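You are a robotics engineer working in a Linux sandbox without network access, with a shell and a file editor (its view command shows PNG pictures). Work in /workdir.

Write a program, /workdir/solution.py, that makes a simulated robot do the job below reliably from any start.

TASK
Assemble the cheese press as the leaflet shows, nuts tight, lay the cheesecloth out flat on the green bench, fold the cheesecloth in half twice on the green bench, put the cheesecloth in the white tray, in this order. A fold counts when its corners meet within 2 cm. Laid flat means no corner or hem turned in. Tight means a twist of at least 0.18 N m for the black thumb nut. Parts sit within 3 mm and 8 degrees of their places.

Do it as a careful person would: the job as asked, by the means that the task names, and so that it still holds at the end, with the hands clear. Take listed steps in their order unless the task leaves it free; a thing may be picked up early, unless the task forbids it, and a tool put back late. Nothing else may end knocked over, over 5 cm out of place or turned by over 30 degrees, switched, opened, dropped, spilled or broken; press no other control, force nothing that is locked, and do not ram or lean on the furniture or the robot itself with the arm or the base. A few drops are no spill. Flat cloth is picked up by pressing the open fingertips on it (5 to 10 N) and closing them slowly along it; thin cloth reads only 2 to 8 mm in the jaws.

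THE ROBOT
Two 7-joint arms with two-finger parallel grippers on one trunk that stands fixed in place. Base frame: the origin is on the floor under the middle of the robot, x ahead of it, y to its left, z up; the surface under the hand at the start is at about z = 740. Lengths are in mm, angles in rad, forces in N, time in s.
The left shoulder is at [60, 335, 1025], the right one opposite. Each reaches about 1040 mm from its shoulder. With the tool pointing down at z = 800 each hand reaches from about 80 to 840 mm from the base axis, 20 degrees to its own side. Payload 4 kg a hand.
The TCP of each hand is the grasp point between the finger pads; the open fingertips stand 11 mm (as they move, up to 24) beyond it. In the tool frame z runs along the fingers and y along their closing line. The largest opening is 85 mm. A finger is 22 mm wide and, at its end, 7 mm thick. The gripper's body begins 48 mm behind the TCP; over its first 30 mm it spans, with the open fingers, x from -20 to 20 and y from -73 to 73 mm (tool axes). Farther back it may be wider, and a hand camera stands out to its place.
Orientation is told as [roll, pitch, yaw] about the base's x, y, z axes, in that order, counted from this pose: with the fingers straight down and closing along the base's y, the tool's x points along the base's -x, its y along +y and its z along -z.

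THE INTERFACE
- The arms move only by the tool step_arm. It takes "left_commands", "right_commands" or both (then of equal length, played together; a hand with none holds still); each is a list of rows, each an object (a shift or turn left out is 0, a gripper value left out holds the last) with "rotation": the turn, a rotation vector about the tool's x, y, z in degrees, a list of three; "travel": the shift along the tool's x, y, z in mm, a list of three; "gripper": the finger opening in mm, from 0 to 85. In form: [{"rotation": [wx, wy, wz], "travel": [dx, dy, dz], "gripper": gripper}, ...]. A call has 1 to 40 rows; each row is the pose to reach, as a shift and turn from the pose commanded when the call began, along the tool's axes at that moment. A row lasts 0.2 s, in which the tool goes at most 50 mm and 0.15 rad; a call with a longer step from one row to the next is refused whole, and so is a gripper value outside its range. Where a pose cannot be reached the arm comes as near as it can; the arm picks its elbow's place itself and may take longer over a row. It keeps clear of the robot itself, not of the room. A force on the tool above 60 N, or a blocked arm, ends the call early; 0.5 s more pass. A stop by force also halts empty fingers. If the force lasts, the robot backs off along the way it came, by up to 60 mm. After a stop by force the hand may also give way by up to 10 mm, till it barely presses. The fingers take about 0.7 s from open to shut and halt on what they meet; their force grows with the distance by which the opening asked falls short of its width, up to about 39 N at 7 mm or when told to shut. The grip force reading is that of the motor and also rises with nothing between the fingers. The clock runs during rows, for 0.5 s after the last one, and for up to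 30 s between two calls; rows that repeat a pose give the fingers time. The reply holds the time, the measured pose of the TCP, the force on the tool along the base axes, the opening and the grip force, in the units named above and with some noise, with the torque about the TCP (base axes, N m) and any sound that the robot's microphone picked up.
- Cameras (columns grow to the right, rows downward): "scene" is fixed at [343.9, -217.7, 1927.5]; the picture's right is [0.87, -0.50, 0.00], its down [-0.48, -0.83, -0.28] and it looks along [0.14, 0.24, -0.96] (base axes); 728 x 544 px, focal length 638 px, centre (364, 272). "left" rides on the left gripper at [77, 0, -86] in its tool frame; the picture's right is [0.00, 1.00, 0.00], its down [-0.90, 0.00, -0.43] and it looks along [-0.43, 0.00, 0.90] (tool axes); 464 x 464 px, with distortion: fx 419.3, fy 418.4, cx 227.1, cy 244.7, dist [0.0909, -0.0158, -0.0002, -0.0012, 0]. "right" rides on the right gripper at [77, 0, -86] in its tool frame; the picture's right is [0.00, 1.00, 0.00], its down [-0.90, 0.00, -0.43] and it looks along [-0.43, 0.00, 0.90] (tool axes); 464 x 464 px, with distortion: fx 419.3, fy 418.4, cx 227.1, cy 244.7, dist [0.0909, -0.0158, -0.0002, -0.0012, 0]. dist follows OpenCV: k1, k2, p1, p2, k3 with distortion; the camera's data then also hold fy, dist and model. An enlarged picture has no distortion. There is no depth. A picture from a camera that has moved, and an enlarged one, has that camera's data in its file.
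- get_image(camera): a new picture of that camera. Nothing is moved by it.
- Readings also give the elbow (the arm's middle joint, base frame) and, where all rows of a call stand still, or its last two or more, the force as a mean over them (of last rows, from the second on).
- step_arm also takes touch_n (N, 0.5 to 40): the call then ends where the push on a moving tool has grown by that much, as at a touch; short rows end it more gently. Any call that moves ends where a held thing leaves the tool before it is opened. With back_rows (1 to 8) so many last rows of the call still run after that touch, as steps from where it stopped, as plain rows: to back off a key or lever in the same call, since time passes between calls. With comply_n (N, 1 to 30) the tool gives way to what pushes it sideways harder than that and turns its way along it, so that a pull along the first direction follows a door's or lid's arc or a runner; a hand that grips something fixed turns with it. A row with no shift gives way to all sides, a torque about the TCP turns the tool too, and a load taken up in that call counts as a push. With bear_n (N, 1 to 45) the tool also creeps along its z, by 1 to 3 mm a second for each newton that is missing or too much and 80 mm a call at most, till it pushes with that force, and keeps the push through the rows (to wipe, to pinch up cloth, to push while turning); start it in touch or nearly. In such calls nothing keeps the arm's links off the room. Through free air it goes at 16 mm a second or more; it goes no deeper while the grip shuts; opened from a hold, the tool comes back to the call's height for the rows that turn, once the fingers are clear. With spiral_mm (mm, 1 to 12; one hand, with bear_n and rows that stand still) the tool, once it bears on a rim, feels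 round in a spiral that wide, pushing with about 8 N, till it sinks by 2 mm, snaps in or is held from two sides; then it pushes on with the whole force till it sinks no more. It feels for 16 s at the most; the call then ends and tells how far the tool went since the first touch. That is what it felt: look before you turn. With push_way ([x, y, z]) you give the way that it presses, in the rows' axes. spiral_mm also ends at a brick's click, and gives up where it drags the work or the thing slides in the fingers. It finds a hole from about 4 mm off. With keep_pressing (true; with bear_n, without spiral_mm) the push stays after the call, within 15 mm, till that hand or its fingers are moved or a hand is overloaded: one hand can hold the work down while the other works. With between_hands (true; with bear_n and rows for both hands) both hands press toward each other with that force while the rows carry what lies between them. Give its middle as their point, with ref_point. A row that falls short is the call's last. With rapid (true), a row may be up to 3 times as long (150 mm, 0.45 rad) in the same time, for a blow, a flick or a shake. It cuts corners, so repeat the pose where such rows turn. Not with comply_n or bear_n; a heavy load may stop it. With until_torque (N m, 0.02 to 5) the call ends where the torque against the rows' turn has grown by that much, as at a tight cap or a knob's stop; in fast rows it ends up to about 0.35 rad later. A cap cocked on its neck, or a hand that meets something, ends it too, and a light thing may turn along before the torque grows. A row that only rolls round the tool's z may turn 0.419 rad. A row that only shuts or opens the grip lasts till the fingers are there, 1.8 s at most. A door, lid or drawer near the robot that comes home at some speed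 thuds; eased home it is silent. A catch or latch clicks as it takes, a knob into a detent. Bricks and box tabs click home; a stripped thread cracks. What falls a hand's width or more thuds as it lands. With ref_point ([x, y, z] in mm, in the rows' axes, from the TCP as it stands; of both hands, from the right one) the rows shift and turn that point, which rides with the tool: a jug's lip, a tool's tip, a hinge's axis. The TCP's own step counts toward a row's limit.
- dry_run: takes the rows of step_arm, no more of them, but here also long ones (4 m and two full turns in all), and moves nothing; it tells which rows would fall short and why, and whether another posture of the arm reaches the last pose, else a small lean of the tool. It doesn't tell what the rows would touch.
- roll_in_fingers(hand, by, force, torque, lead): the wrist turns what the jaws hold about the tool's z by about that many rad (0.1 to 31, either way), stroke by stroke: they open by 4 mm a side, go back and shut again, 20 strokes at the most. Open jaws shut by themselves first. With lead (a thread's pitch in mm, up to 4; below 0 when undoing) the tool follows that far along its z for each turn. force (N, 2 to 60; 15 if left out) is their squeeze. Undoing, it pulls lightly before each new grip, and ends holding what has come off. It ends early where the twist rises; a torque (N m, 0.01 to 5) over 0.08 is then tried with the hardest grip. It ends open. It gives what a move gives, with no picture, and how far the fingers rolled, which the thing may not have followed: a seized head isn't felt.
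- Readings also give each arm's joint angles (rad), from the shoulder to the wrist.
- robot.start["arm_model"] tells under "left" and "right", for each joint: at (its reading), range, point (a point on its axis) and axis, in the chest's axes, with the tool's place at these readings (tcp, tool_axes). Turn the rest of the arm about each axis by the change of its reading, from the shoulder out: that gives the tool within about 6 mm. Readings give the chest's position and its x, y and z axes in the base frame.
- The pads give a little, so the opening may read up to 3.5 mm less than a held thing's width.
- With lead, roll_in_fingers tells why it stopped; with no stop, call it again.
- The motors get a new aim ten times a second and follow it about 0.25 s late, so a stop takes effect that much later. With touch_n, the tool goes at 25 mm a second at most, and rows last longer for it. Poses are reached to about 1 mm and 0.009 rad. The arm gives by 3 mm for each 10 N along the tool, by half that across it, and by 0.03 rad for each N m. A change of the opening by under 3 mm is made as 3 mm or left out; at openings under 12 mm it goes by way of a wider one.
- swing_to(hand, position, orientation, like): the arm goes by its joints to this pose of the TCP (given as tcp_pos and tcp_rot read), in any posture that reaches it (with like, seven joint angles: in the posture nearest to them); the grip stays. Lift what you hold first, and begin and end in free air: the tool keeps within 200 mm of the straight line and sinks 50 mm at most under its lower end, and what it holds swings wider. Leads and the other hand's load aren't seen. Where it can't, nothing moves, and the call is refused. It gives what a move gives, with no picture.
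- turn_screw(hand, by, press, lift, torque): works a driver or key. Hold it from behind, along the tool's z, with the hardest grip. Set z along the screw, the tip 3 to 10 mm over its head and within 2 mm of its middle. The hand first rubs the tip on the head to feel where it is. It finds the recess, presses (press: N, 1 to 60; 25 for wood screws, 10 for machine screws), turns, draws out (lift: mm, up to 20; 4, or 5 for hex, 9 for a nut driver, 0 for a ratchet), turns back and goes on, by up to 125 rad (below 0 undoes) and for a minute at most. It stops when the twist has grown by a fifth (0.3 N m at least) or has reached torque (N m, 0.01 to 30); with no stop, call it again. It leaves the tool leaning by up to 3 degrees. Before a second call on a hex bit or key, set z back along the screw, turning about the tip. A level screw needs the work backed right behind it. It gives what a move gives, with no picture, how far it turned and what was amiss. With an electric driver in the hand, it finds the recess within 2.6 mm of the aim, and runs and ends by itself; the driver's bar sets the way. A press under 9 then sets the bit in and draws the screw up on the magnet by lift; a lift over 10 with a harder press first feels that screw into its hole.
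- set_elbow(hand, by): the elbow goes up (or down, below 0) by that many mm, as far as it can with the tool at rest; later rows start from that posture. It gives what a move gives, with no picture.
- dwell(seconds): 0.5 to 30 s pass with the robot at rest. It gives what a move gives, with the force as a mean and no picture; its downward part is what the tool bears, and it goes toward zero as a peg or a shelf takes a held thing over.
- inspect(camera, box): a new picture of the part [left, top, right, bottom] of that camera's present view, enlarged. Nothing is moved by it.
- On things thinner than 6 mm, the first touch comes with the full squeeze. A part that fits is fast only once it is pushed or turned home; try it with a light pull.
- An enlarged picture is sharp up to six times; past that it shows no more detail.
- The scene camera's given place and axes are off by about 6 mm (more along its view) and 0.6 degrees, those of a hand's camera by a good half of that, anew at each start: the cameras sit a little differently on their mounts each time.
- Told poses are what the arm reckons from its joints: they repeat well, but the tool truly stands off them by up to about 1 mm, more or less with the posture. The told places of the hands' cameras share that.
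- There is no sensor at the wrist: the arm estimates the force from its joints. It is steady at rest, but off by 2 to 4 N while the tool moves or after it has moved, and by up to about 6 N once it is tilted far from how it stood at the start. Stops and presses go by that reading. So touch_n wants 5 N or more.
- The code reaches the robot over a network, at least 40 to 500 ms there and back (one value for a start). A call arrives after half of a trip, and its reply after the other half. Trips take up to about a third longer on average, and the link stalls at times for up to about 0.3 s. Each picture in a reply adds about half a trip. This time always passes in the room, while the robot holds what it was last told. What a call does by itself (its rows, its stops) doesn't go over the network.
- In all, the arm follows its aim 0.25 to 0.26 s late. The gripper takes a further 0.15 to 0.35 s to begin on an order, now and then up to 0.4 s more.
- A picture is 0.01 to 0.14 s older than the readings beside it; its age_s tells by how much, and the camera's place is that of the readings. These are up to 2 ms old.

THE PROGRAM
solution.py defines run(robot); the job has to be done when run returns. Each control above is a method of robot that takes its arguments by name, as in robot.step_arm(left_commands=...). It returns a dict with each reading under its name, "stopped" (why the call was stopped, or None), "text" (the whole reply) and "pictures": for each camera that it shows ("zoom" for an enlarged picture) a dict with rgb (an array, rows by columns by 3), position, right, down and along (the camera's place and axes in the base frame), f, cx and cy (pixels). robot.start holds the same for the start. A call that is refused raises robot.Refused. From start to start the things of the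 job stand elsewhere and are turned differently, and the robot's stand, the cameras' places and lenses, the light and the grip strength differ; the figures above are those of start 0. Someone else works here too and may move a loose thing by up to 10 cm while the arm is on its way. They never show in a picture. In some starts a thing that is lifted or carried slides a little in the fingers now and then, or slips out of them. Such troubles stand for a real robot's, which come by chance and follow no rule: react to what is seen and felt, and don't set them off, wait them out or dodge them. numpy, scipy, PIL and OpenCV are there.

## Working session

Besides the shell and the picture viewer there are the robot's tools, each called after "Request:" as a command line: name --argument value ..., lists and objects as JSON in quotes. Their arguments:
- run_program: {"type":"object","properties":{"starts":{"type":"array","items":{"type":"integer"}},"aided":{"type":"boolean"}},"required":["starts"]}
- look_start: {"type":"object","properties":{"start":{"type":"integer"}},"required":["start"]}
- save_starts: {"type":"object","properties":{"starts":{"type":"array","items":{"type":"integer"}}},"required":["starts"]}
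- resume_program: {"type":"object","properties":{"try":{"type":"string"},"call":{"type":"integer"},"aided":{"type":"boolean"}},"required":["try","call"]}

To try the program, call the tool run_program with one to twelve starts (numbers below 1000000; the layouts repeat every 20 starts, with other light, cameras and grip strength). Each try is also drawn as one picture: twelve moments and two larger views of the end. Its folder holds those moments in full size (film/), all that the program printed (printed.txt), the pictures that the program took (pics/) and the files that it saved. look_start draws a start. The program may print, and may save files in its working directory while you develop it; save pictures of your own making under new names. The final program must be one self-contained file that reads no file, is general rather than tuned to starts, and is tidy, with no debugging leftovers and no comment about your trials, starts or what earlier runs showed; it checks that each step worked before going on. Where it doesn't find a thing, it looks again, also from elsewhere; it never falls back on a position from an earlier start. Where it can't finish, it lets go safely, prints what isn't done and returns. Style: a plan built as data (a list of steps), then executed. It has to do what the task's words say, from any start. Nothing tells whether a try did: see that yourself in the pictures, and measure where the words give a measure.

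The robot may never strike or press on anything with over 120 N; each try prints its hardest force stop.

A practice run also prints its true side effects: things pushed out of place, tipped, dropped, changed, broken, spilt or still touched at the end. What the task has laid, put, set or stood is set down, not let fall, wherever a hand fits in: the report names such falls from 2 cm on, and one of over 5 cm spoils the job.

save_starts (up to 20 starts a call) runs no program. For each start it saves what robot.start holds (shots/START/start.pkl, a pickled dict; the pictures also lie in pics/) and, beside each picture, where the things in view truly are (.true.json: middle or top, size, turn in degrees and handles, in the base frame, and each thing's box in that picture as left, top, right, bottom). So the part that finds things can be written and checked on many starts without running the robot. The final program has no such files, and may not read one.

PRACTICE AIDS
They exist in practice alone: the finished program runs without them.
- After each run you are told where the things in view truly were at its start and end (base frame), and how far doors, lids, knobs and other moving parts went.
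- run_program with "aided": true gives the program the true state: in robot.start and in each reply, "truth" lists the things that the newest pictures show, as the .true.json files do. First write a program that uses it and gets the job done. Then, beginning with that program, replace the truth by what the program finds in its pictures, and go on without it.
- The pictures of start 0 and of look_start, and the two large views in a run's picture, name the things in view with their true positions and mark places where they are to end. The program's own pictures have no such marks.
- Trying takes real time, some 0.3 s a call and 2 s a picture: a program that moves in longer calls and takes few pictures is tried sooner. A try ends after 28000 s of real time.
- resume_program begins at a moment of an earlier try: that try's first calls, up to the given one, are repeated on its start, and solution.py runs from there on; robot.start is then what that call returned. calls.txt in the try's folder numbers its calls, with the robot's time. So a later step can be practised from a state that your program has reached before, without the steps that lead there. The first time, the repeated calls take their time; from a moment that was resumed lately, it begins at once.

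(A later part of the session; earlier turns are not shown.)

```bash
cd /workdir; cat dev/35_job.py dev/40_press.py
```

```text
# ---------------------------------------------------------------- what the robot knows

class Job:
    """The arms, the cameras and what has been found so far."""

    def __init__(self, robot):
        self.arms = Arms(robot)
        self.scene = View(robot.start["pictures"]["scene"])
        self.mounts = {camera: np.zeros(6) for camera in ("scene", *HANDS)}
        self.landmarks = []
        self.overview = None
        self.base = None
        self.fitted = []
        self.loose_nuts = []
        self.carried = None

    def look(self, hand):
        picture = self.arms.call("get_image", camera=hand)["pictures"][hand]
        return View(picture, self.mounts[hand], [(fingers(self.arms.gap(hand)), self.arms.tool(hand))])

    def zoom(self, centre, half_x, half_y):
        """An enlarged scene picture of this part of the bench."""
        corners = [at_height(centre, BENCH + 20) + vec(a * half_x, b * half_y, 0) for a in (-1, 1) for b in (-1, 1)]
        pixels = self.scene.pixels(np.array(corners))
        box = np.clip([*pixels.min(0), *pixels.max(0)], 0, [*self.scene.size] * 2)
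        reply = self.arms.call("inspect", camera="scene", box=[int(value) for value in box])
        return View(reply["pictures"]["zoom"], self.mounts["scene"])

    def survey(self):
        """Parks the arms and takes a picture of the whole bench."""
        self.arms.park()
        self.overview = View(self.arms.call("get_image", camera="scene")["pictures"]["scene"], self.mounts["scene"])
        return self.overview

    def add_landmark(self, seen, true):
        """Corrects the scene camera by a point that it showed at seen and a hand's camera at true."""
        self.scene.remount(self.mounts["scene"])
        self.landmarks.append((self.scene.pixels(seen), true))
        pixels, points = (np.array(part) for part in zip(*self.landmarks))

        def misses(mount):
            self.scene.remount(mount)
            return np.r_[(self.scene.pixels(points) - pixels).ravel() / 0.7, mount / (2 * MOUNT_DOUBT)]

        self.mounts["scene"] = least_squares(misses, np.zeros(6), x_scale=MOUNT_DOUBT, loss="soft_l1").x
        self.scene.remount(self.mounts["scene"])

    def free_spot(self, footprint):
        """A level frame on bare bench in the left hand's easy reach, with room for these (x, radius) discs."""
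        step = 5.0
        ground = np.stack(np.meshgrid(np.arange(200, 850, step), np.arange(-250, 600, step), BENCH, indexing="ij"), -1)[:, :, 0]
        pixels = self.overview.pixels(ground)
        tints = sample(self.overview.bench_tints(2.0), pixels)
        bare = (tints[..., 0] < 0.17) & (np.abs(tints[..., 1] + 0.02) < 0.1) & self.overview.shows(pixels)
        room = ndimage.distance_transform_edt(np.pad(cleaned(bare), 1))[1:-1, 1:-1] * step
        distance = np.linalg.norm((ground - shoulder("left"))[..., :2], axis=-1)
        awkward = 0.5 * np.maximum(np.abs(distance - 470) - 170, 0) + 0.01 * distance
        for x in (-ROD_X, ROD_X):
            awkward += np.maximum(125 - np.linalg.norm(ground - self.base.place(vec(x, 0, 0)), axis=-1), 0)
        choices = []
        for yaw in np.arange(12) * PI / 12:
            spare = np.min([ndimage.shift(room, -along(yaw)[:2] * x / step, order=0) - radius for x, radius in footprint], axis=0)
            rating = np.minimum(spare, 20) - awkward
            choices.append((rating.max(), ground.reshape(-1, 3)[rating.argmax()], yaw))
        _, place, yaw = max(choices, key=lambda choice: choice[0])
        return Frame(place, about_z(yaw))


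# ---------------------------------------------------------------- the press: finding things

@dataclass
class Part:
    """A part of the press and how it is handled. Heights are counted from its underside.

    The fingers close on width, aside from its axis, with their tips at the height tips. In the base's frame
    it meets its guide at the height mouth and ends at the height seat. It may hang askew in the hand by slack.
    """
    kind: Kind
    width: float
    aside: float
    tips: float
    mouth: float
    seat: float
    slack: float
    footprint: tuple

    @property
    def opening(self):
        return self.width + 20


HOOP_PART = Part(HOOP, width=4.3, aside=41, tips=29, mouth=29, seat=23, slack=0.06, footprint=((0, 55),))
FOLLOWER_PART = Part(FOLLOWER, width=32, aside=0, tips=45, mouth=75, seat=29, slack=0.06, footprint=((0, 50),))
BAR_PART = Part(BAR, width=30, aside=0, tips=2, mouth=ROD_TOP, seat=99, slack=0.05,
                footprint=((-80, 25), (-45, 25), (0, 42), (45, 25), (80, 25)))
NUT_PART = Part(NUT, width=32, aside=0, tips=5, mouth=ROD_TOP, seat=124, slack=0.12, footprint=((0, 42),))
PRESS_AREA = vec(500, 270, BENCH), 340


def over(point, height, yaw=None):
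    """The left hand's pose above a point."""
    yaw = easy_yaw("left", point) if yaw is None else yaw
    return within_reach("left", Pose(at_height(point, height), yaw))


def look_from(job, pose, **options):
    job.arms.travel("left", pose, **options)
    return job.look("left")


def with_press(job, view):
    """Tells the view which parts already stand on the base."""
    view.blockers += [(part.kind.shape, job.base @ Frame(vec(x, 0, part.seat))) for part, x in job.fitted]
    return view


def sight_base(job, view, slack=1.0):
    """Corrects the base's place by this picture. Returns whether it shows the base there."""
    frame = fit([view], BASE.shape, job.base, vec(slack, slack, 0.1, 1e-4, 1e-4, slack / 120), (4 + 3 * slack, 5, 4, 3, 2, 2))
    found = agreement([view], BASE.shape, frame) > 0.5
    if found:
        job.base = Frame(at_height(frame.p, BENCH), about_z(frame.yaw))
    return found


def find_base(job):
    """Finds the base from afar and then from above. The first time, this also calibrates the cameras."""
    for seen in find_from_afar(job.survey(), BASE, *PRESS_AREA)[:2]:
        centre = easy_yaw("left", seen.p)
        view = look_from(job, over(seen.p + along(centre) * -20, 965))
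        frame, rating = find_nearby(view, BASE, seen, 45)
        if rating < 0.35:
            continue
        if job.base is None:
            views = [view] + [look_from(job, over(frame.p - along(yaw) * 20, height, yaw), height=945)
                              for yaw, height in ((centre + 2.1, 945), (centre - 2.1, 965))]
            frame = fit(views, BASE.shape, frame, vec(8, 8, 0.3, 1e-3, 1e-3, 0.1), (14, 10, 6, 4, 3, 2, 2), job.mounts["left"])
            if agreement(views, BASE.shape, frame) < 0.55:
                job.mounts["left"][:] = 0
                continue
            for x in (-ROD_X, ROD_X):
                job.add_landmark(seen.place(vec(x, 0, 23)), frame.place(vec(x, 0, 23)))
        elif wrap(frame.yaw - job.base.yaw) ** 2 > (PI / 2) ** 2:
            frame = frame @ Frame(np.zeros(3), about_z(PI))
        job.base = frame
        return
    raise Trouble("the base was not found")


def inspect_press(job, x=0.0):
    """A picture of the press from above the place x, with the base's place checked."""
    for _ in range(2):
        spot = job.base.place(vec(x, 0, 0))
        yaw = nearest_yaw(job.base.yaw + PI / 2, easy_yaw("left", spot), PI)
        view = with_press(job, look_from(job, over(spot + along(yaw) * -15, 960, yaw), height=950))
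        if sight_base(job, view, slack=3.0):
            return view
        find_base(job)
    raise Trouble("the base cannot be made out")


def elbow_room(job, pose, opening):
    """The least distance of the hand from the base's rods, and of its fingers from the loose nuts."""
    def flat(points):
        return pose.frame.local(np.array([at_height(point, pose.p[2]) for point in points]).reshape(-1, 3))[:, :2]

    hand = [((77, 0), 34), ((0, 0), 48), ((0, 48), 30), ((0, -48), 30)]
    rods = flat([job.base.place(vec(x, 0, 0)) for x in (-ROD_X, ROD_X)])
    room = [norm(rod - centre) - radius for rod in rods for centre, radius in hand]
    nuts = [nut for nut in flat([nut.p for nut in job.loose_nuts]) if norm(nut) > 22]
    return min(room + [norm(nut - (0, side * (opening / 2 + 4))) - 24 for nut in nuts for side in (-1, 1)])


def grasp_for(job, part, frame):
    """The pose in which the left hand takes a part that lies at frame."""
    axis, easy = frame.R[:, 2], easy_yaw("left", frame.p)
    if part.kind.period:
        choices = [(frame.yaw + turn, shift) for turn in (0, PI) for shift in (0, -30, 30)]
    elif frame.tilt > part.slack:
        choices = [(heading(axis) + turn, 0) for turn in (0, PI)]
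    else:
        choices = [(easy + turn * PI / 6, 0) for turn in range(-4, 5)]
    rated = []
    for yaw, shift in choices:
        pinched = frame.place(vec(shift, 0, part.tips + 6)) + along(yaw + PI / 2) * part.aside
        pose = Pose(pinched + UP * (fingertip(part.width) - 6), nearest_yaw(yaw, easy))
        twist = abs(pose.yaw - easy)
        rated.append((min(elbow_room(job, pose, part.opening), 6) - twist - 0.2 * abs(shift) - 100 * (twist > 2.6), pose))
    return within_reach("left", max(rated, key=lambda item: item[0])[1])


def home_in(job, part, guess):
    """Follows a part with the hand's camera till the hand stands over its grasp. Returns its frame, or None."""
    frame, last = guess, None
    for _ in range(4):
        grasp = grasp_for(job, part, frame)
        if last is not None and norm((grasp.p - last.p)[:2]) < 5 and abs(grasp.yaw - last.yaw) < 0.25:
            return frame
        height = grasp.p[2] + 45 + part.kind.spread
        view = look_from(job, over(grasp.p - along(grasp.yaw) * 0.2 * part.kind.spread, height, grasp.yaw),
                         height=TRAVEL_Z if last is None else height, grip=85)
        frame, rating = find_nearby(view, part.kind, frame, 30)
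        if rating < 0.5:
            return None
        last = grasp
    return frame


def find_part(job, part):
    """Finds a loose part and leaves the left hand above it."""
    def loose(kind):
        found = find_from_afar(job.overview, kind, *PRESS_AREA)
        taken = [job.scene.pixels(job.base.place(vec(x, 0, other.seat + other.kind.shape.face))) for other, x in job.fitted]
        return [frame for frame in found
                if all(norm(job.scene.pixels(frame.place(UP * kind.shape.face)) - pixel) > 9 for pixel in taken)]

    job.survey()
    job.loose_nuts = loose(NUT)[:2]
    for seen in loose(part.kind)[:4]:
        frame = home_in(job, part, seen)
        if frame is not None:
            top = UP * part.kind.shape.face
            if frame.tilt < part.slack and norm((frame.p - seen.p)[:2]) < 12:
                job.add_landmark(job.scene.on_level(job.scene.pixels(seen.place(top)), frame.place(top)[2]), frame.place(top))
            return frame
    raise Trouble(f"no loose {part.kind.name} was found")


# ---------------------------------------------------------------- the press: putting parts in place

def take(job, part, frame):
    """Picks the part up, and notes where it sits in the tool's frame."""
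    arms = job.arms
    grasp = grasp_for(job, part, frame)
    arms.move("left", grasp.shifted(UP * 45), grasp.shifted(UP * 30), grip=part.opening)
    short = arms.lower("left", grasp.p[2])
    if short > 7:
        raise Trouble(f"something is in the way of the fingers at the {part.kind.name}")
    if short > 1.5:
        arms.move("left", arms.aim["left"].shifted(UP * 2))
    arms.grip("left", 0)
    if not part.width - 3.5 < arms.gap("left") < part.width + 7:
        raise Trouble(f"the fingers missed the {part.kind.name}")
    job.carried = part, arms.tool("left").inverse() @ frame
    if arms.move("left", arms.aim["left"].shifted(UP * 30), speed=80) or arms.gap("left") < part.width - 3.5:
        raise Trouble(f"the {part.kind.name} slipped")


def let_go(job, part):
    job.arms.grip("left", part.opening)
    job.carried = None
    job.arms.move("left", within_reach("left", job.arms.aim["left"].shifted(UP * 45)), speed=120)


def pose_for(held, target):
    """The left hand's pose that brings the part, held so, to target."""
    return Pose.of(target @ held.inverse(), easy_yaw("left", target.p))


def upright(held):
    """The frame of a round part, turned about its own axis so that its x lies along the tool's."""
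    axis = held.R[:, 2]
    ahead = unit(vec(-1, 0, 0) + axis * axis[0])
    return Frame(held.p, np.column_stack([ahead, np.cross(axis, ahead), axis]))


def set_down(job):
    """Stands the carried part on a free spot of the bench. Returns about where it is then."""
    part, held = job.carried
    spot = job.free_spot(part.footprint)
    yaw = nearest_yaw(spot.yaw, easy_yaw("left", spot.p), PI)
    held = upright(held)
    level = pose_for(held, Frame(spot.p, about_z(yaw)))
    pose = Pose(level.p, yaw, level.lean * min(1.0, 0.2 / max(norm(level.lean), 0.2)))
    pose = within_reach("left", pose.shifted(spot.p - (pose.frame @ held).p))
    job.arms.travel("left", pose.shifted(UP * 22))
    job.arms.lower("left", pose.p[2] - 4, touch=6)
    let_go(job, part)
    return Frame(spot.p, about_z(yaw))


def fetch(job, part, frame=None):
    """Gets the part square into the hand. One that lies tilted or awkwardly is first stood on the bench."""
    for _ in range(3):
        frame = frame or find_part(job, part)
        take(job, part, frame)
        if job.carried[1].tilt < part.slack:
            return
        frame = home_in(job, part, set_down(job))
    raise Trouble(f"the {part.kind.name} does not lie level")


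def sight_held(job, view):
    """Measures how the carried part sits in the hand now."""
    part, held = job.carried
    tool = job.arms.tool("left")
    tilt = 0.015 if part is NUT_PART else 0.05
    doubt = vec(2, 2, 1.5, tilt, tilt, 0.02 if part.kind.period else 1e-3)
    frames = [fit([view], part.kind.shape, tool @ Frame(held.p + vec(x, 0, z), held.R), doubt, (12, 9, 6, 4, 3, 2, 2))
              for x, z in ((0, 0), (3, 0), (-3, 0), (0, 4))]
    ratings = [agreement([view], part.kind.shape, frame) - 0.005 * norm(tool.local(frame.p) - held.p) for frame in frames]
    frame = frames[int(np.argmax(ratings))]
    job.carried = part, upright(tool.inverse() @ frame)
    view.blockers.append((part.kind.shape, frame))
    if max(ratings) < 0.35 or job.carried[1].tilt > 2 * part.slack:
        raise Trouble(f"the {part.kind.name} has shifted in the fingers")


def insert(job, part, x):
    """Lowers the carried part onto its seat at the place x along the base, and lets go."""
    arms = job.arms

    def pose_at(height):
        place = job.base.place(vec(x, 0, height))
        yaw = nearest_yaw(job.base.yaw + (PI / 2 if part is NUT_PART else 0), easy_yaw("left", place), PI)
        return pose_for(upright(job.carried[1]), Frame(place, about_z(yaw)))

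    for attempt in range(2):
        view = look_from(job, within_reach("left", pose_at(part.mouth + 25)), height=pose_at(ROD_TOP + 25).p[2])
        sight_held(job, view)
        if sight_base(job, with_press(job, view)):
            break
        if attempt:
            raise Trouble("the base cannot be made out")
        find_base(job)
    arms.settle("left", pose_at(part.mouth + 5))
    floor = pose_at(part.seat).p[2]
    if arms.lower("left", floor - 4) > 7.5:
        arms.play({"left": [arms.aim["left"]] * 2}, bear_n=10, spiral_mm=4)
        if arms.lower("left", floor - 4, touch=9) > 14:
            arms.move("left", pose_at(part.mouth + 10), speed=60)
            raise Trouble(f"the {part.kind.name} does not go in")
    let_go(job, part)


def check_seat(job, part, x):
    """Looks at the part's seat. Returns the part's frame if it is near it, and whether it sits right."""
    view = inspect_press(job, x)
    seat = job.base @ Frame(vec(x, 0, part.seat))
    level = fit([view], part.kind.shape, seat, vec(1.5, 1.5, 2, 0.01, 0.01, 0.01 if part.kind.period else 1e-3))
    frame, rating = find_nearby(view, part.kind, seat, 25)
    if agreement([view], part.kind.shape, level) > max(0.45, rating - 0.06):
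        frame = level
    elif rating < 0.5:
        return None, False
    off = seat.local(frame.p)
    return frame, norm(off[:2]) < 2.7 and abs(off[2]) < 3.5 and frame.tilt < 0.06


def install(job, part, x=0.0):
    """Puts a part on the press and checks that it sits there."""
    frame = None
    for _ in range(3):
        if job.carried is None:
            fetch(job, part, frame)
        insert(job, part, x)
        frame, seated = check_seat(job, part, x)
        if seated:
            job.fitted.append((part, x))
            return
    raise Trouble(f"the {part.kind.name} does not sit right")
```

```bash
cd /workdir; cat dev/20_vision.py dev/25_models.py dev/30_parts.py
```

```text
# ---------------------------------------------------------------- pictures

MOUNT_DOUBT = vec(3.0, 3.0, 4.0, 0.007, 0.007, 0.007)


class View:
    """A picture with its camera, whose axes are right, down and along. Blockers are shapes in the way."""

    def __init__(self, picture, mount=np.zeros(6), blockers=()):
        self.rgb = np.asarray(picture["rgb"])[..., :3]
        self.smooth = cv2.GaussianBlur(self.rgb.astype(np.float32), (0, 0), 0.7)
        self.blockers = list(blockers)
        axes = np.column_stack([picture["right"], picture["down"], picture["along"]])
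        self.told = Frame(vec(*picture["position"]), Rotation.from_matrix(axes).as_matrix())
        self.focal = vec(picture["f"], picture.get("fy", picture["f"]))
        self.centre = vec(picture["cx"], picture["cy"])
        self.dist = np.resize(np.asarray(picture.get("dist", np.zeros(5)), float), 5)
        self.size = vec(self.rgb.shape[1], self.rgb.shape[0])
        self.camera = self.told
        self.remount(mount)

    def remount(self, mount):
        """Sets how far the camera sits off its told place: a shift and a turn, in its own axes."""
        self.camera = self.told @ Frame(mount[:3], turned(mount[3:]))

    def distorted(self, xy):
        k1, k2, p1, p2, k3 = self.dist
        x, y = xy[..., 0], xy[..., 1]
        r2 = np.minimum(x * x + y * y, 2.0)
        gain = 1 + r2 * (k1 + r2 * (k2 + r2 * k3))
        return np.stack([x * gain + 2 * p1 * x * y + p2 * (r2 + 2 * x * x),
                         y * gain + p1 * (r2 + 2 * y * y) + 2 * p2 * x * y], -1)

    def pixels(self, points):
        local = self.camera.local(points)
        return self.distorted(local[..., :2] / np.maximum(local[..., 2:], 1.0)) * self.focal + self.centre

    def rays(self, pixels):
        seen = (np.asarray(pixels, float) - self.centre) / self.focal
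        xy = seen.copy()
        for _ in range(5):
            xy += seen - self.distorted(xy)
        return np.concatenate([xy, np.ones_like(xy[..., :1])], -1) @ self.camera.R.T

    def on_level(self, pixels, z):
        rays = self.rays(pixels)
        return self.camera.p + rays * (z - self.camera.p[2]) / rays[..., 2:]

    def shows(self, pixels, margin=2):
        return np.all((pixels >= margin) & (pixels <= self.size - 1 - margin), axis=-1)

    def tints(self, blur=1.0):
        """Redness, blueness and brightness as logarithms, so that a colour cast is a plain offset."""
        red, green, blue = cv2.split(np.log(cv2.GaussianBlur(self.rgb.astype(np.float32), (0, 0), blur) + 4))
        return cv2.merge([red - green, blue - green, green])

    def bench_tints(self, blur=1.0):
        """The tints less those of the bench, which is the least red of what the picture shows."""
        tints = self.tints(blur)
        return tints - np.median(tints[tints[..., 0] < np.percentile(tints[..., 0], 15)], axis=0)


def sample(image, pixels):
    """The image's values at these pixels, which may be an array of any shape."""
    flat = np.asarray(pixels, np.float32).reshape(-1, 2)
    padded = np.resize(flat, (-(-len(flat) // 256), 256, 2))
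    values = cv2.remap(image, padded, None, cv2.INTER_LINEAR, borderMode=cv2.BORDER_REPLICATE)
    return values.reshape(-1, *image.shape[2:])[:len(flat)].reshape(*np.shape(pixels)[:-1], *image.shape[2:])


def cleaned(mask, size=3):
    disc = cv2.getStructuringElement(cv2.MORPH_ELLIPSE, (size, size))
    return cv2.morphologyEx(cv2.morphologyEx(mask.astype(np.uint8), cv2.MORPH_OPEN, disc), cv2.MORPH_CLOSE, disc)


def contours_of(mask):
    found = cv2.findContours(mask.astype(np.uint8), cv2.RETR_EXTERNAL, cv2.CHAIN_APPROX_NONE)[0]
    return [c[:, 0].astype(float) for c in sorted(found, key=cv2.contourArea, reverse=True)]


def bench_area(tints, margin):
    """A mask of the bench with all that lies on it, widened by margin pixels."""
    green = cleaned((tints[..., 0] < 0.09) & (np.abs(tints[..., 1]) < 0.08), 5)
    outlines = [c for c in contours_of(green) if len(c) > 40]
    if not outlines:
        return np.ones_like(green)
    hull = cv2.convexHull(np.concatenate(outlines).astype(np.int32))
    area = cv2.fillConvexPoly(np.zeros_like(green), hull, 1)
    return cv2.polylines(area, [hull], True, 1, max(1, int(2 * margin)))


# ---------------------------------------------------------------- shapes, and fitting them to pictures

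@dataclass
class Round:
    """An upright cylinder in a thing's own frame."""
    radius: float
    bottom: float
    top: float
    x: float = 0.0

    def holds(self, points, margin):
        inside = np.hypot(points[..., 0] - self.x, points[..., 1]) < self.radius + margin
        return inside & (points[..., 2] > self.bottom - margin) & (points[..., 2] < self.top + margin)

    def edges(self, eye, spacing):
        """Points on the two rims and on the outline as seen from eye, with the edges' directions."""
        angles = np.linspace(0, 2 * PI, max(14, int(2 * PI * self.radius / spacing)), endpoint=False)
        out = np.column_stack([np.cos(angles), np.sin(angles), 0 * angles])
        lines = [(vec(self.x, 0, z) + out * self.radius, np.cross(UP, out)) for z in (self.bottom, self.top)]
        toward = at_height(eye, 0) - vec(self.x, 0, 0)
        if norm(toward) > self.radius:
            for sign in (-1, 1):
                foot = along(heading(toward) + sign * math.acos(self.radius / norm(toward))) * self.radius
                lines.append(segment(foot + vec(self.x, 0, self.bottom), foot + vec(self.x, 0, self.top), spacing))
        return lines


@dataclass
class Block:
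    """A box between two corners in a thing's own frame."""
    low: tuple
    high: tuple

    def holds(self, points, margin):
        return np.all((points > vec(*self.low) - margin) & (points < vec(*self.high) + margin), axis=-1)

    def edges(self, eye, spacing):
        corners = [vec(x, y, z) for x in (self.low[0], self.high[0]) for y in (self.low[1], self.high[1])
                   for z in (self.low[2], self.high[2])]
        return [segment(corners[i], corners[i | bit], spacing) for i in range(8) for bit in (1, 2, 4) if not i & bit]


def segment(a, b, spacing):
    count = max(1, int(norm(b - a) / spacing))
    return a + np.outer((np.arange(count) + 0.5) / count, b - a), np.tile(unit(b - a), (count, 1))


@dataclass
class Shape:
    """Solids less holes. Its chief edges lie at the height face; spacing is that of the points on its edges."""
    solids: list
    holes: list = field(default_factory=list)
    face: float = 0.0
    spacing: float = 4.0

    def hides(self, points, eye):
        rays = eye - points
        rays /= np.linalg.norm(rays, axis=1, keepdims=True)
        way = points[:, None] + rays[:, None] * np.r_[1:10:1.5, 10:70:3, 70:150:6][:, None]
        inside = np.any([solid.holds(way, -0.15) for solid in self.solids], axis=0)
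        for hole in self.holes:
            inside &= ~hole.holds(way, 0.15)
        return inside.any(axis=1)

    def edges(self, eye):
        lines = [line for body in self.solids + self.holes for line in body.edges(eye, self.spacing)]
        points, directions = (np.concatenate(part) for part in zip(*lines))
        seen = ~self.hides(points, eye)
        return points[seen], directions[seen]


def fingertip(gap):
    """How far the fingertips stand beyond the TCP at this opening."""
    return float(np.interp(gap, [0, 20, 40, 60, 85], [24.3, 23.8, 22.2, 18.8, 11.0]))


def fingers(gap):
    """The fingers and their knuckles in the tool's frame, a little too large."""
    inner, tip = gap / 2 - 1, fingertip(gap) + 1
    spans = [(12, inner, inner + 13, -40, tip), (16, inner + 2, inner + 22, -50, tip - 30), (21, inner, 80, -70, tip - 45)]
    return Shape([Block((-x, min(s * a, s * b), low), (x, max(s * a, s * b), high))
                  for x, a, b, low, high in spans for s in (-1, 1)])


def visible_edges(view, shape, frame):
    """The edge points that the picture should show: in the thing's frame, as pixels, and the pixels' normals."""
    points, directions = shape.edges(frame.local(view.camera.p))
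    pixels = view.pixels(frame.place(points))
    keep = view.shows(pixels, 3)
    for other, place in view.blockers:
        keep[keep] = ~other.hides(place.local(frame.place(points[keep])), place.local(view.camera.p))
    ahead = view.pixels(frame.place(points + directions * 0.5)) - pixels
    length = np.linalg.norm(ahead, axis=1)
    keep &= length > 0.35 * np.median(length)
    return points[keep], pixels[keep], ahead[keep][:, ::-1] * vec(-1, 1) / length[keep, None]


def nearest_edges(view, pixels, normals, reach):
    """How far along each normal the picture has an edge, and how clear that is, from 0 to 1."""
    steps = np.arange(-reach - 1, reach + 1.01, 0.5)
    line = pixels[:, None] + normals[:, None] * steps[:, None]
    colours = sum(sample(view.smooth, line + (normals[:, ::-1] * vec(-s, s))[:, None]) for s in (-1.2, 0, 1.2)) / 3
    slope = np.linalg.norm(colours[:, 2:] - colours[:, :-2], axis=-1)
    contrast = slope / (np.linalg.norm(colours[:, 1:-1], axis=-1) + 35)
    before, here, after = slope[:, :-2], slope[:, 1:-1], slope[:, 2:]
    clear = ((here >= before) & (here > after)) * contrast[:, 1:-1] ** 2 / (contrast[:, 1:-1] ** 2 + 0.025 ** 2)
    offsets = steps[2:-2] + 0.25 * (after - before) / np.maximum(2 * here - before - after, 1e-6)
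    best = np.arange(len(pixels)), np.argmax(clear * np.exp(-(steps[2:-2] / reach) ** 2), axis=1)
    return np.clip(offsets[best], -reach, reach), clear[best]


def agreement(views, shape, frame):
    """The share of the shape's visible edges that the pictures bear out."""
    marks = []
    for view in views:
        _, pixels, normals = visible_edges(view, shape, frame)
        if len(pixels):
            offsets, clear = nearest_edges(view, pixels, normals, 2)
            marks.extend(clear * np.exp(-(offsets / 1.3) ** 2))
    return float(np.sum(marks)) / max(len(marks), 25)


def fit(views, shape, start, doubt, reaches=(6, 4, 3, 2, 2), mount=None):
    """Moves the shape from start till its edges lie on the pictures' edges.

    doubt is how far start may be off, as a shift and a turn. If a mount is given, it is refined in place.
    """
    scale = np.r_[doubt, [] if mount is None else MOUNT_DOUBT]
    state = np.r_[np.zeros(6), [] if mount is None else mount] / scale

    def placed(values):
        if mount is not None:
            mount[:] = (values * scale)[6:]
            for view in views:
                view.remount(mount)
        return start.nudged(values * scale)

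    def misses(values):
        frame = placed(values)
        return np.concatenate([np.sum((view.pixels(frame.place(points)) - goals) * normals, axis=1)
                               for view, points, goals, normals, _ in matches])

    for reach in reaches:
        matches = []
        for view in views:
            points, pixels, normals = visible_edges(view, shape, placed(state))
            if len(points):
                offsets, clear = nearest_edges(view, pixels, normals, reach)
                matches.append((view, points, pixels + normals * offsets[:, None], normals, clear))
        if not matches:
            break
        clear = np.concatenate([match[-1] for match in matches])
        miss = misses(state)
        slopes = np.column_stack([(misses(state + step) - miss) / 0.01 for step in np.eye(len(state)) * 0.01])
        change = np.zeros(len(state))
        for width in (reach, reach / 2, reach / 3, reach / 3):
            weighted = slopes.T * clear / (1 + ((miss + slopes @ change) / width) ** 2) / reach
            change = -np.linalg.solve(weighted @ slopes + np.eye(len(state)), weighted @ miss + state)
        state = state + change
    return placed(state)


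@dataclass
class Kind:
    """A kind of rigid thing: about where its origin rests, how far it spreads and how much it may lie tilted.

    period is the turn after which it looks the same (0 if it is round); tint is its colour at the points patch.
    """
    name: str
    shape: Shape
    rest: float
    spread: float
    patch: np.ndarray
    tint: tuple
    tilt: float = 0.0
    period: float = 0.0

    def yaws(self, middle, half_range):
        return middle + np.arange(-half_range, half_range + 1e-6, 4 / self.spread) if self.period else [0.0]

    def tilts(self):
        if self.period:
            return [vec(roll, 0, 0) for roll in np.unique(self.tilt * np.linspace(-1, 1, 7))]
        return [np.zeros(3)] + [along(way * PI / 4) * tilt for way in range(8) for tilt in np.arange(self.tilt, 0.1, -0.33)]

    def doubt(self, level=False):
        loose = self.tilt > 0 and not level
        tilt = 0.25 if loose else 0.002
        return vec(6, 6, 5 if loose else 0.3, tilt, tilt, 0.08 if self.period else 0.001)


class Scan:
    """A picture laid flat on the level of a thing's chief edges, for trying the thing at many places."""

    def __init__(self, view, kind, centre, reach, step, likeness=None):
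        self.view, self.kind, self.step = view, kind, step
        self.centre = centre + UP * kind.shape.face
        self.reach, self.margin = int(reach / step), int((kind.spread + 25) / step)
        ticks = np.arange(-self.reach - self.margin, self.reach + self.margin + 1) * step
        pixels = view.pixels(self.centre + np.stack(np.meshgrid(ticks, ticks, 0.0, indexing="ij"), -1)[:, :, 0])
        blur = max(0.3, 0.4 * step * view.focal[0] / norm(view.camera.p - self.centre))
        flat = np.log(sample(cv2.GaussianBlur(view.smooth, (0, 0), blur), pixels) + 20)
        across, down = (cv2.Sobel(flat, cv2.CV_32F, a, 1 - a, scale=1 / 8) for a in (0, 1))
        slopes = [np.linalg.norm(across * math.cos(a) + down * math.sin(a), axis=-1) for a in np.arange(12) * PI / 12]
        weight = view.shows(pixels) / (np.hypot(slopes[0], slopes[6]) + 0.04)
        self.edges = [cv2.GaussianBlur(np.maximum(slopes[i] - slopes[i - 6], 0) * weight, (0, 0), 0.6) for i in range(12)]
        self.likeness = None if likeness is None else sample(likeness, pixels)

    def flattened(self, points):
        return (self.view.on_level(self.view.pixels(points), self.centre[2]) - self.centre)[:, :2]

    def mean_over(self, maps, spots):
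        side = 2 * self.reach + 1
        cells = np.clip(np.rint(spots / self.step).astype(int) + self.margin, 0, 2 * self.margin)
        return sum(image[i:i + side, j:j + side] for image, (i, j) in zip(maps, cells)) / len(cells)

    def peaks(self, turn, count):
        """The best places for the thing in this posture, as (score, frame)."""
        shape = self.kind.shape
        frame = Frame(self.centre - turn @ UP * shape.face, turn)
        points, directions = shape.edges(frame.local(self.view.camera.p))
        chief = np.abs(points[:, 2] - shape.face) < 25
        spots = self.flattened(frame.place(points[chief]))
        ahead = self.flattened(frame.place(points[chief] + directions[chief])) - spots
        ways = np.rint(np.arctan2(ahead[:, 1], ahead[:, 0]) * 12 / PI + 6).astype(int) % 12
        scores = self.mean_over([self.edges[way] for way in ways], spots)
        if self.likeness is not None:
            patch = self.flattened(frame.place(self.kind.patch))
            scores = scores * self.mean_over([self.likeness] * len(patch), patch)
        cells = np.argwhere(scores == ndimage.maximum_filter(scores, 7))
        cells = cells[np.argsort(-scores[tuple(cells.T)])[:count]]
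        return [(scores[tuple(cell)], Frame(frame.p + vec(*(cell - self.reach) * self.step, 0), turn)) for cell in cells]


def distinct(rated, apart):
    """The frames of (rating, frame) pairs, the best first, without those too near a better one."""
    kept = []
    for _, frame in sorted(rated, key=lambda item: -item[0]):
        if all(norm(frame.p - other.p) > apart for other in kept):
            kept.append(frame)
    return kept


def find_from_afar(view, kind, centre, reach):
    """Places on the bench where the scene camera may show such a thing, the likeliest first."""
    tints = view.bench_tints()
    off_colour = np.hypot((tints[..., 0] - kind.tint[0]) / 0.14, (tints[..., 1] - kind.tint[1]) / 0.1)
    overhang = 0.5 * (kind.rest + kind.shape.face - BENCH) * view.focal[0] / norm(view.camera.p - centre)
    likeness = ((0.2 + np.exp(-0.5 * off_colour ** 2)) * bench_area(tints, overhang)).astype(np.float32)
    scan = Scan(view, kind, at_height(centre, kind.rest), reach, 2.5, likeness)
    rated = []
    for rough in distinct([peak for yaw in kind.yaws(0, kind.period / 2) for peak in scan.peaks(about_z(yaw), 8)], 10)[:12]:
        frame = fit([view], kind.shape, rough, kind.doubt(level=True), (3, 2, 2))
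        colour = float(np.mean(sample(likeness, view.pixels(frame.place(kind.patch)))))
        rated.append((agreement([view], kind.shape, frame) * min(1.0, colour + 0.1), frame))
    return distinct([item for item in rated if item[0] > 0.35], 25)


def find_nearby(view, kind, guess, reach):
    """The best placement of a thing within reach of guess in a hand's picture, and how well it agrees."""
    scan = Scan(view, kind, guess.p, reach, 1.0 if kind.spread < 50 else 1.5)
    peaks = [peak for yaw in kind.yaws(guess.yaw, 0.13) for tilt in kind.tilts()
             for peak in scan.peaks(about_z(yaw) @ turned(tilt), 1)]
    frames = [fit([view], kind.shape, rough, kind.doubt(), (7, 5, 4, 3, 2, 2))
              for _, rough in sorted(peaks, key=lambda peak: -peak[0])[:12]]
    rated = [(frame, agreement([view], kind.shape, frame)) for frame in frames]
    return max(rated, key=lambda item: item[1] - 0.4 * min(item[0].tilt, 0.1))


# ---------------------------------------------------------------- the things of the job

def ring(radius, z):
    return np.array([along(i * PI / 6) * radius + UP * z for i in range(12)])


ROD_X = 72.0
ROD_TOP = 140.0
RODS = [body for x in (-ROD_X, ROD_X) for body in (Round(3.9, 24.2, ROD_TOP, x), Round(6.9, 24.1, 24.2, x))]
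BAR_HOLES = [Round(4.85, 0.2, 17.9, x) for x in (-ROD_X, ROD_X)]

BASE = Kind("base", Shape([Block((-99.6, -59.5, 3.2), (99.6, 59.5, 22.7)), Round(38.1, 22.7, 26.8), *RODS], face=22.7),
            rest=BENCH, spread=118, patch=ring(50, 23), tint=(0.39, -0.16), period=PI)
HOOP = Kind("hoop", Shape([Round(43.1, 0.8, 51.6)], [Round(38.9, 0.8, 51.6)], face=51.6),
            rest=BENCH + 9, spread=45, patch=ring(41, 52), tint=(0.14, 0.18), tilt=0.2)
FOLLOWER = Kind("follower", Shape([Round(37.5, 0.2, 13.2), Round(15.9, 13.2, 70.0)], face=13.2, spacing=3.0),
                rest=BENCH + 9, spread=45, patch=ring(27, 13), tint=(0.42, -0.18), tilt=0.2)
BAR = Kind("bar", Shape([Block((-92.1, -15.1, 0.2), (92.1, 15.1, 17.9))], BAR_HOLES, face=17.9),
           rest=BENCH + 13, spread=95, patch=segment(vec(-60, 0, 18), vec(60, 0, 18), 10)[0], tint=(0.47, 0.03),
           tilt=0.65, period=PI)
NUT = Kind("nut", Shape([Round(15.9, 5.6, 16.4)], [Round(4.05, 5.6, 16.4)], face=16.4, spacing=2.5),
           rest=BENCH + 7, spread=18, patch=ring(10, 16), tint=(0.23, 0.14), tilt=0.7)
TRAY = Kind("tray", Shape([Block((-120, -120, 0), (120, 120, 30))], [Block((-117, -117, 4), (117, 117, 30))], face=30, spacing=8.0),
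            rest=BENCH, spread=170, patch=ring(118, 30), tint=(0.17, 0.11), period=PI / 2)
```

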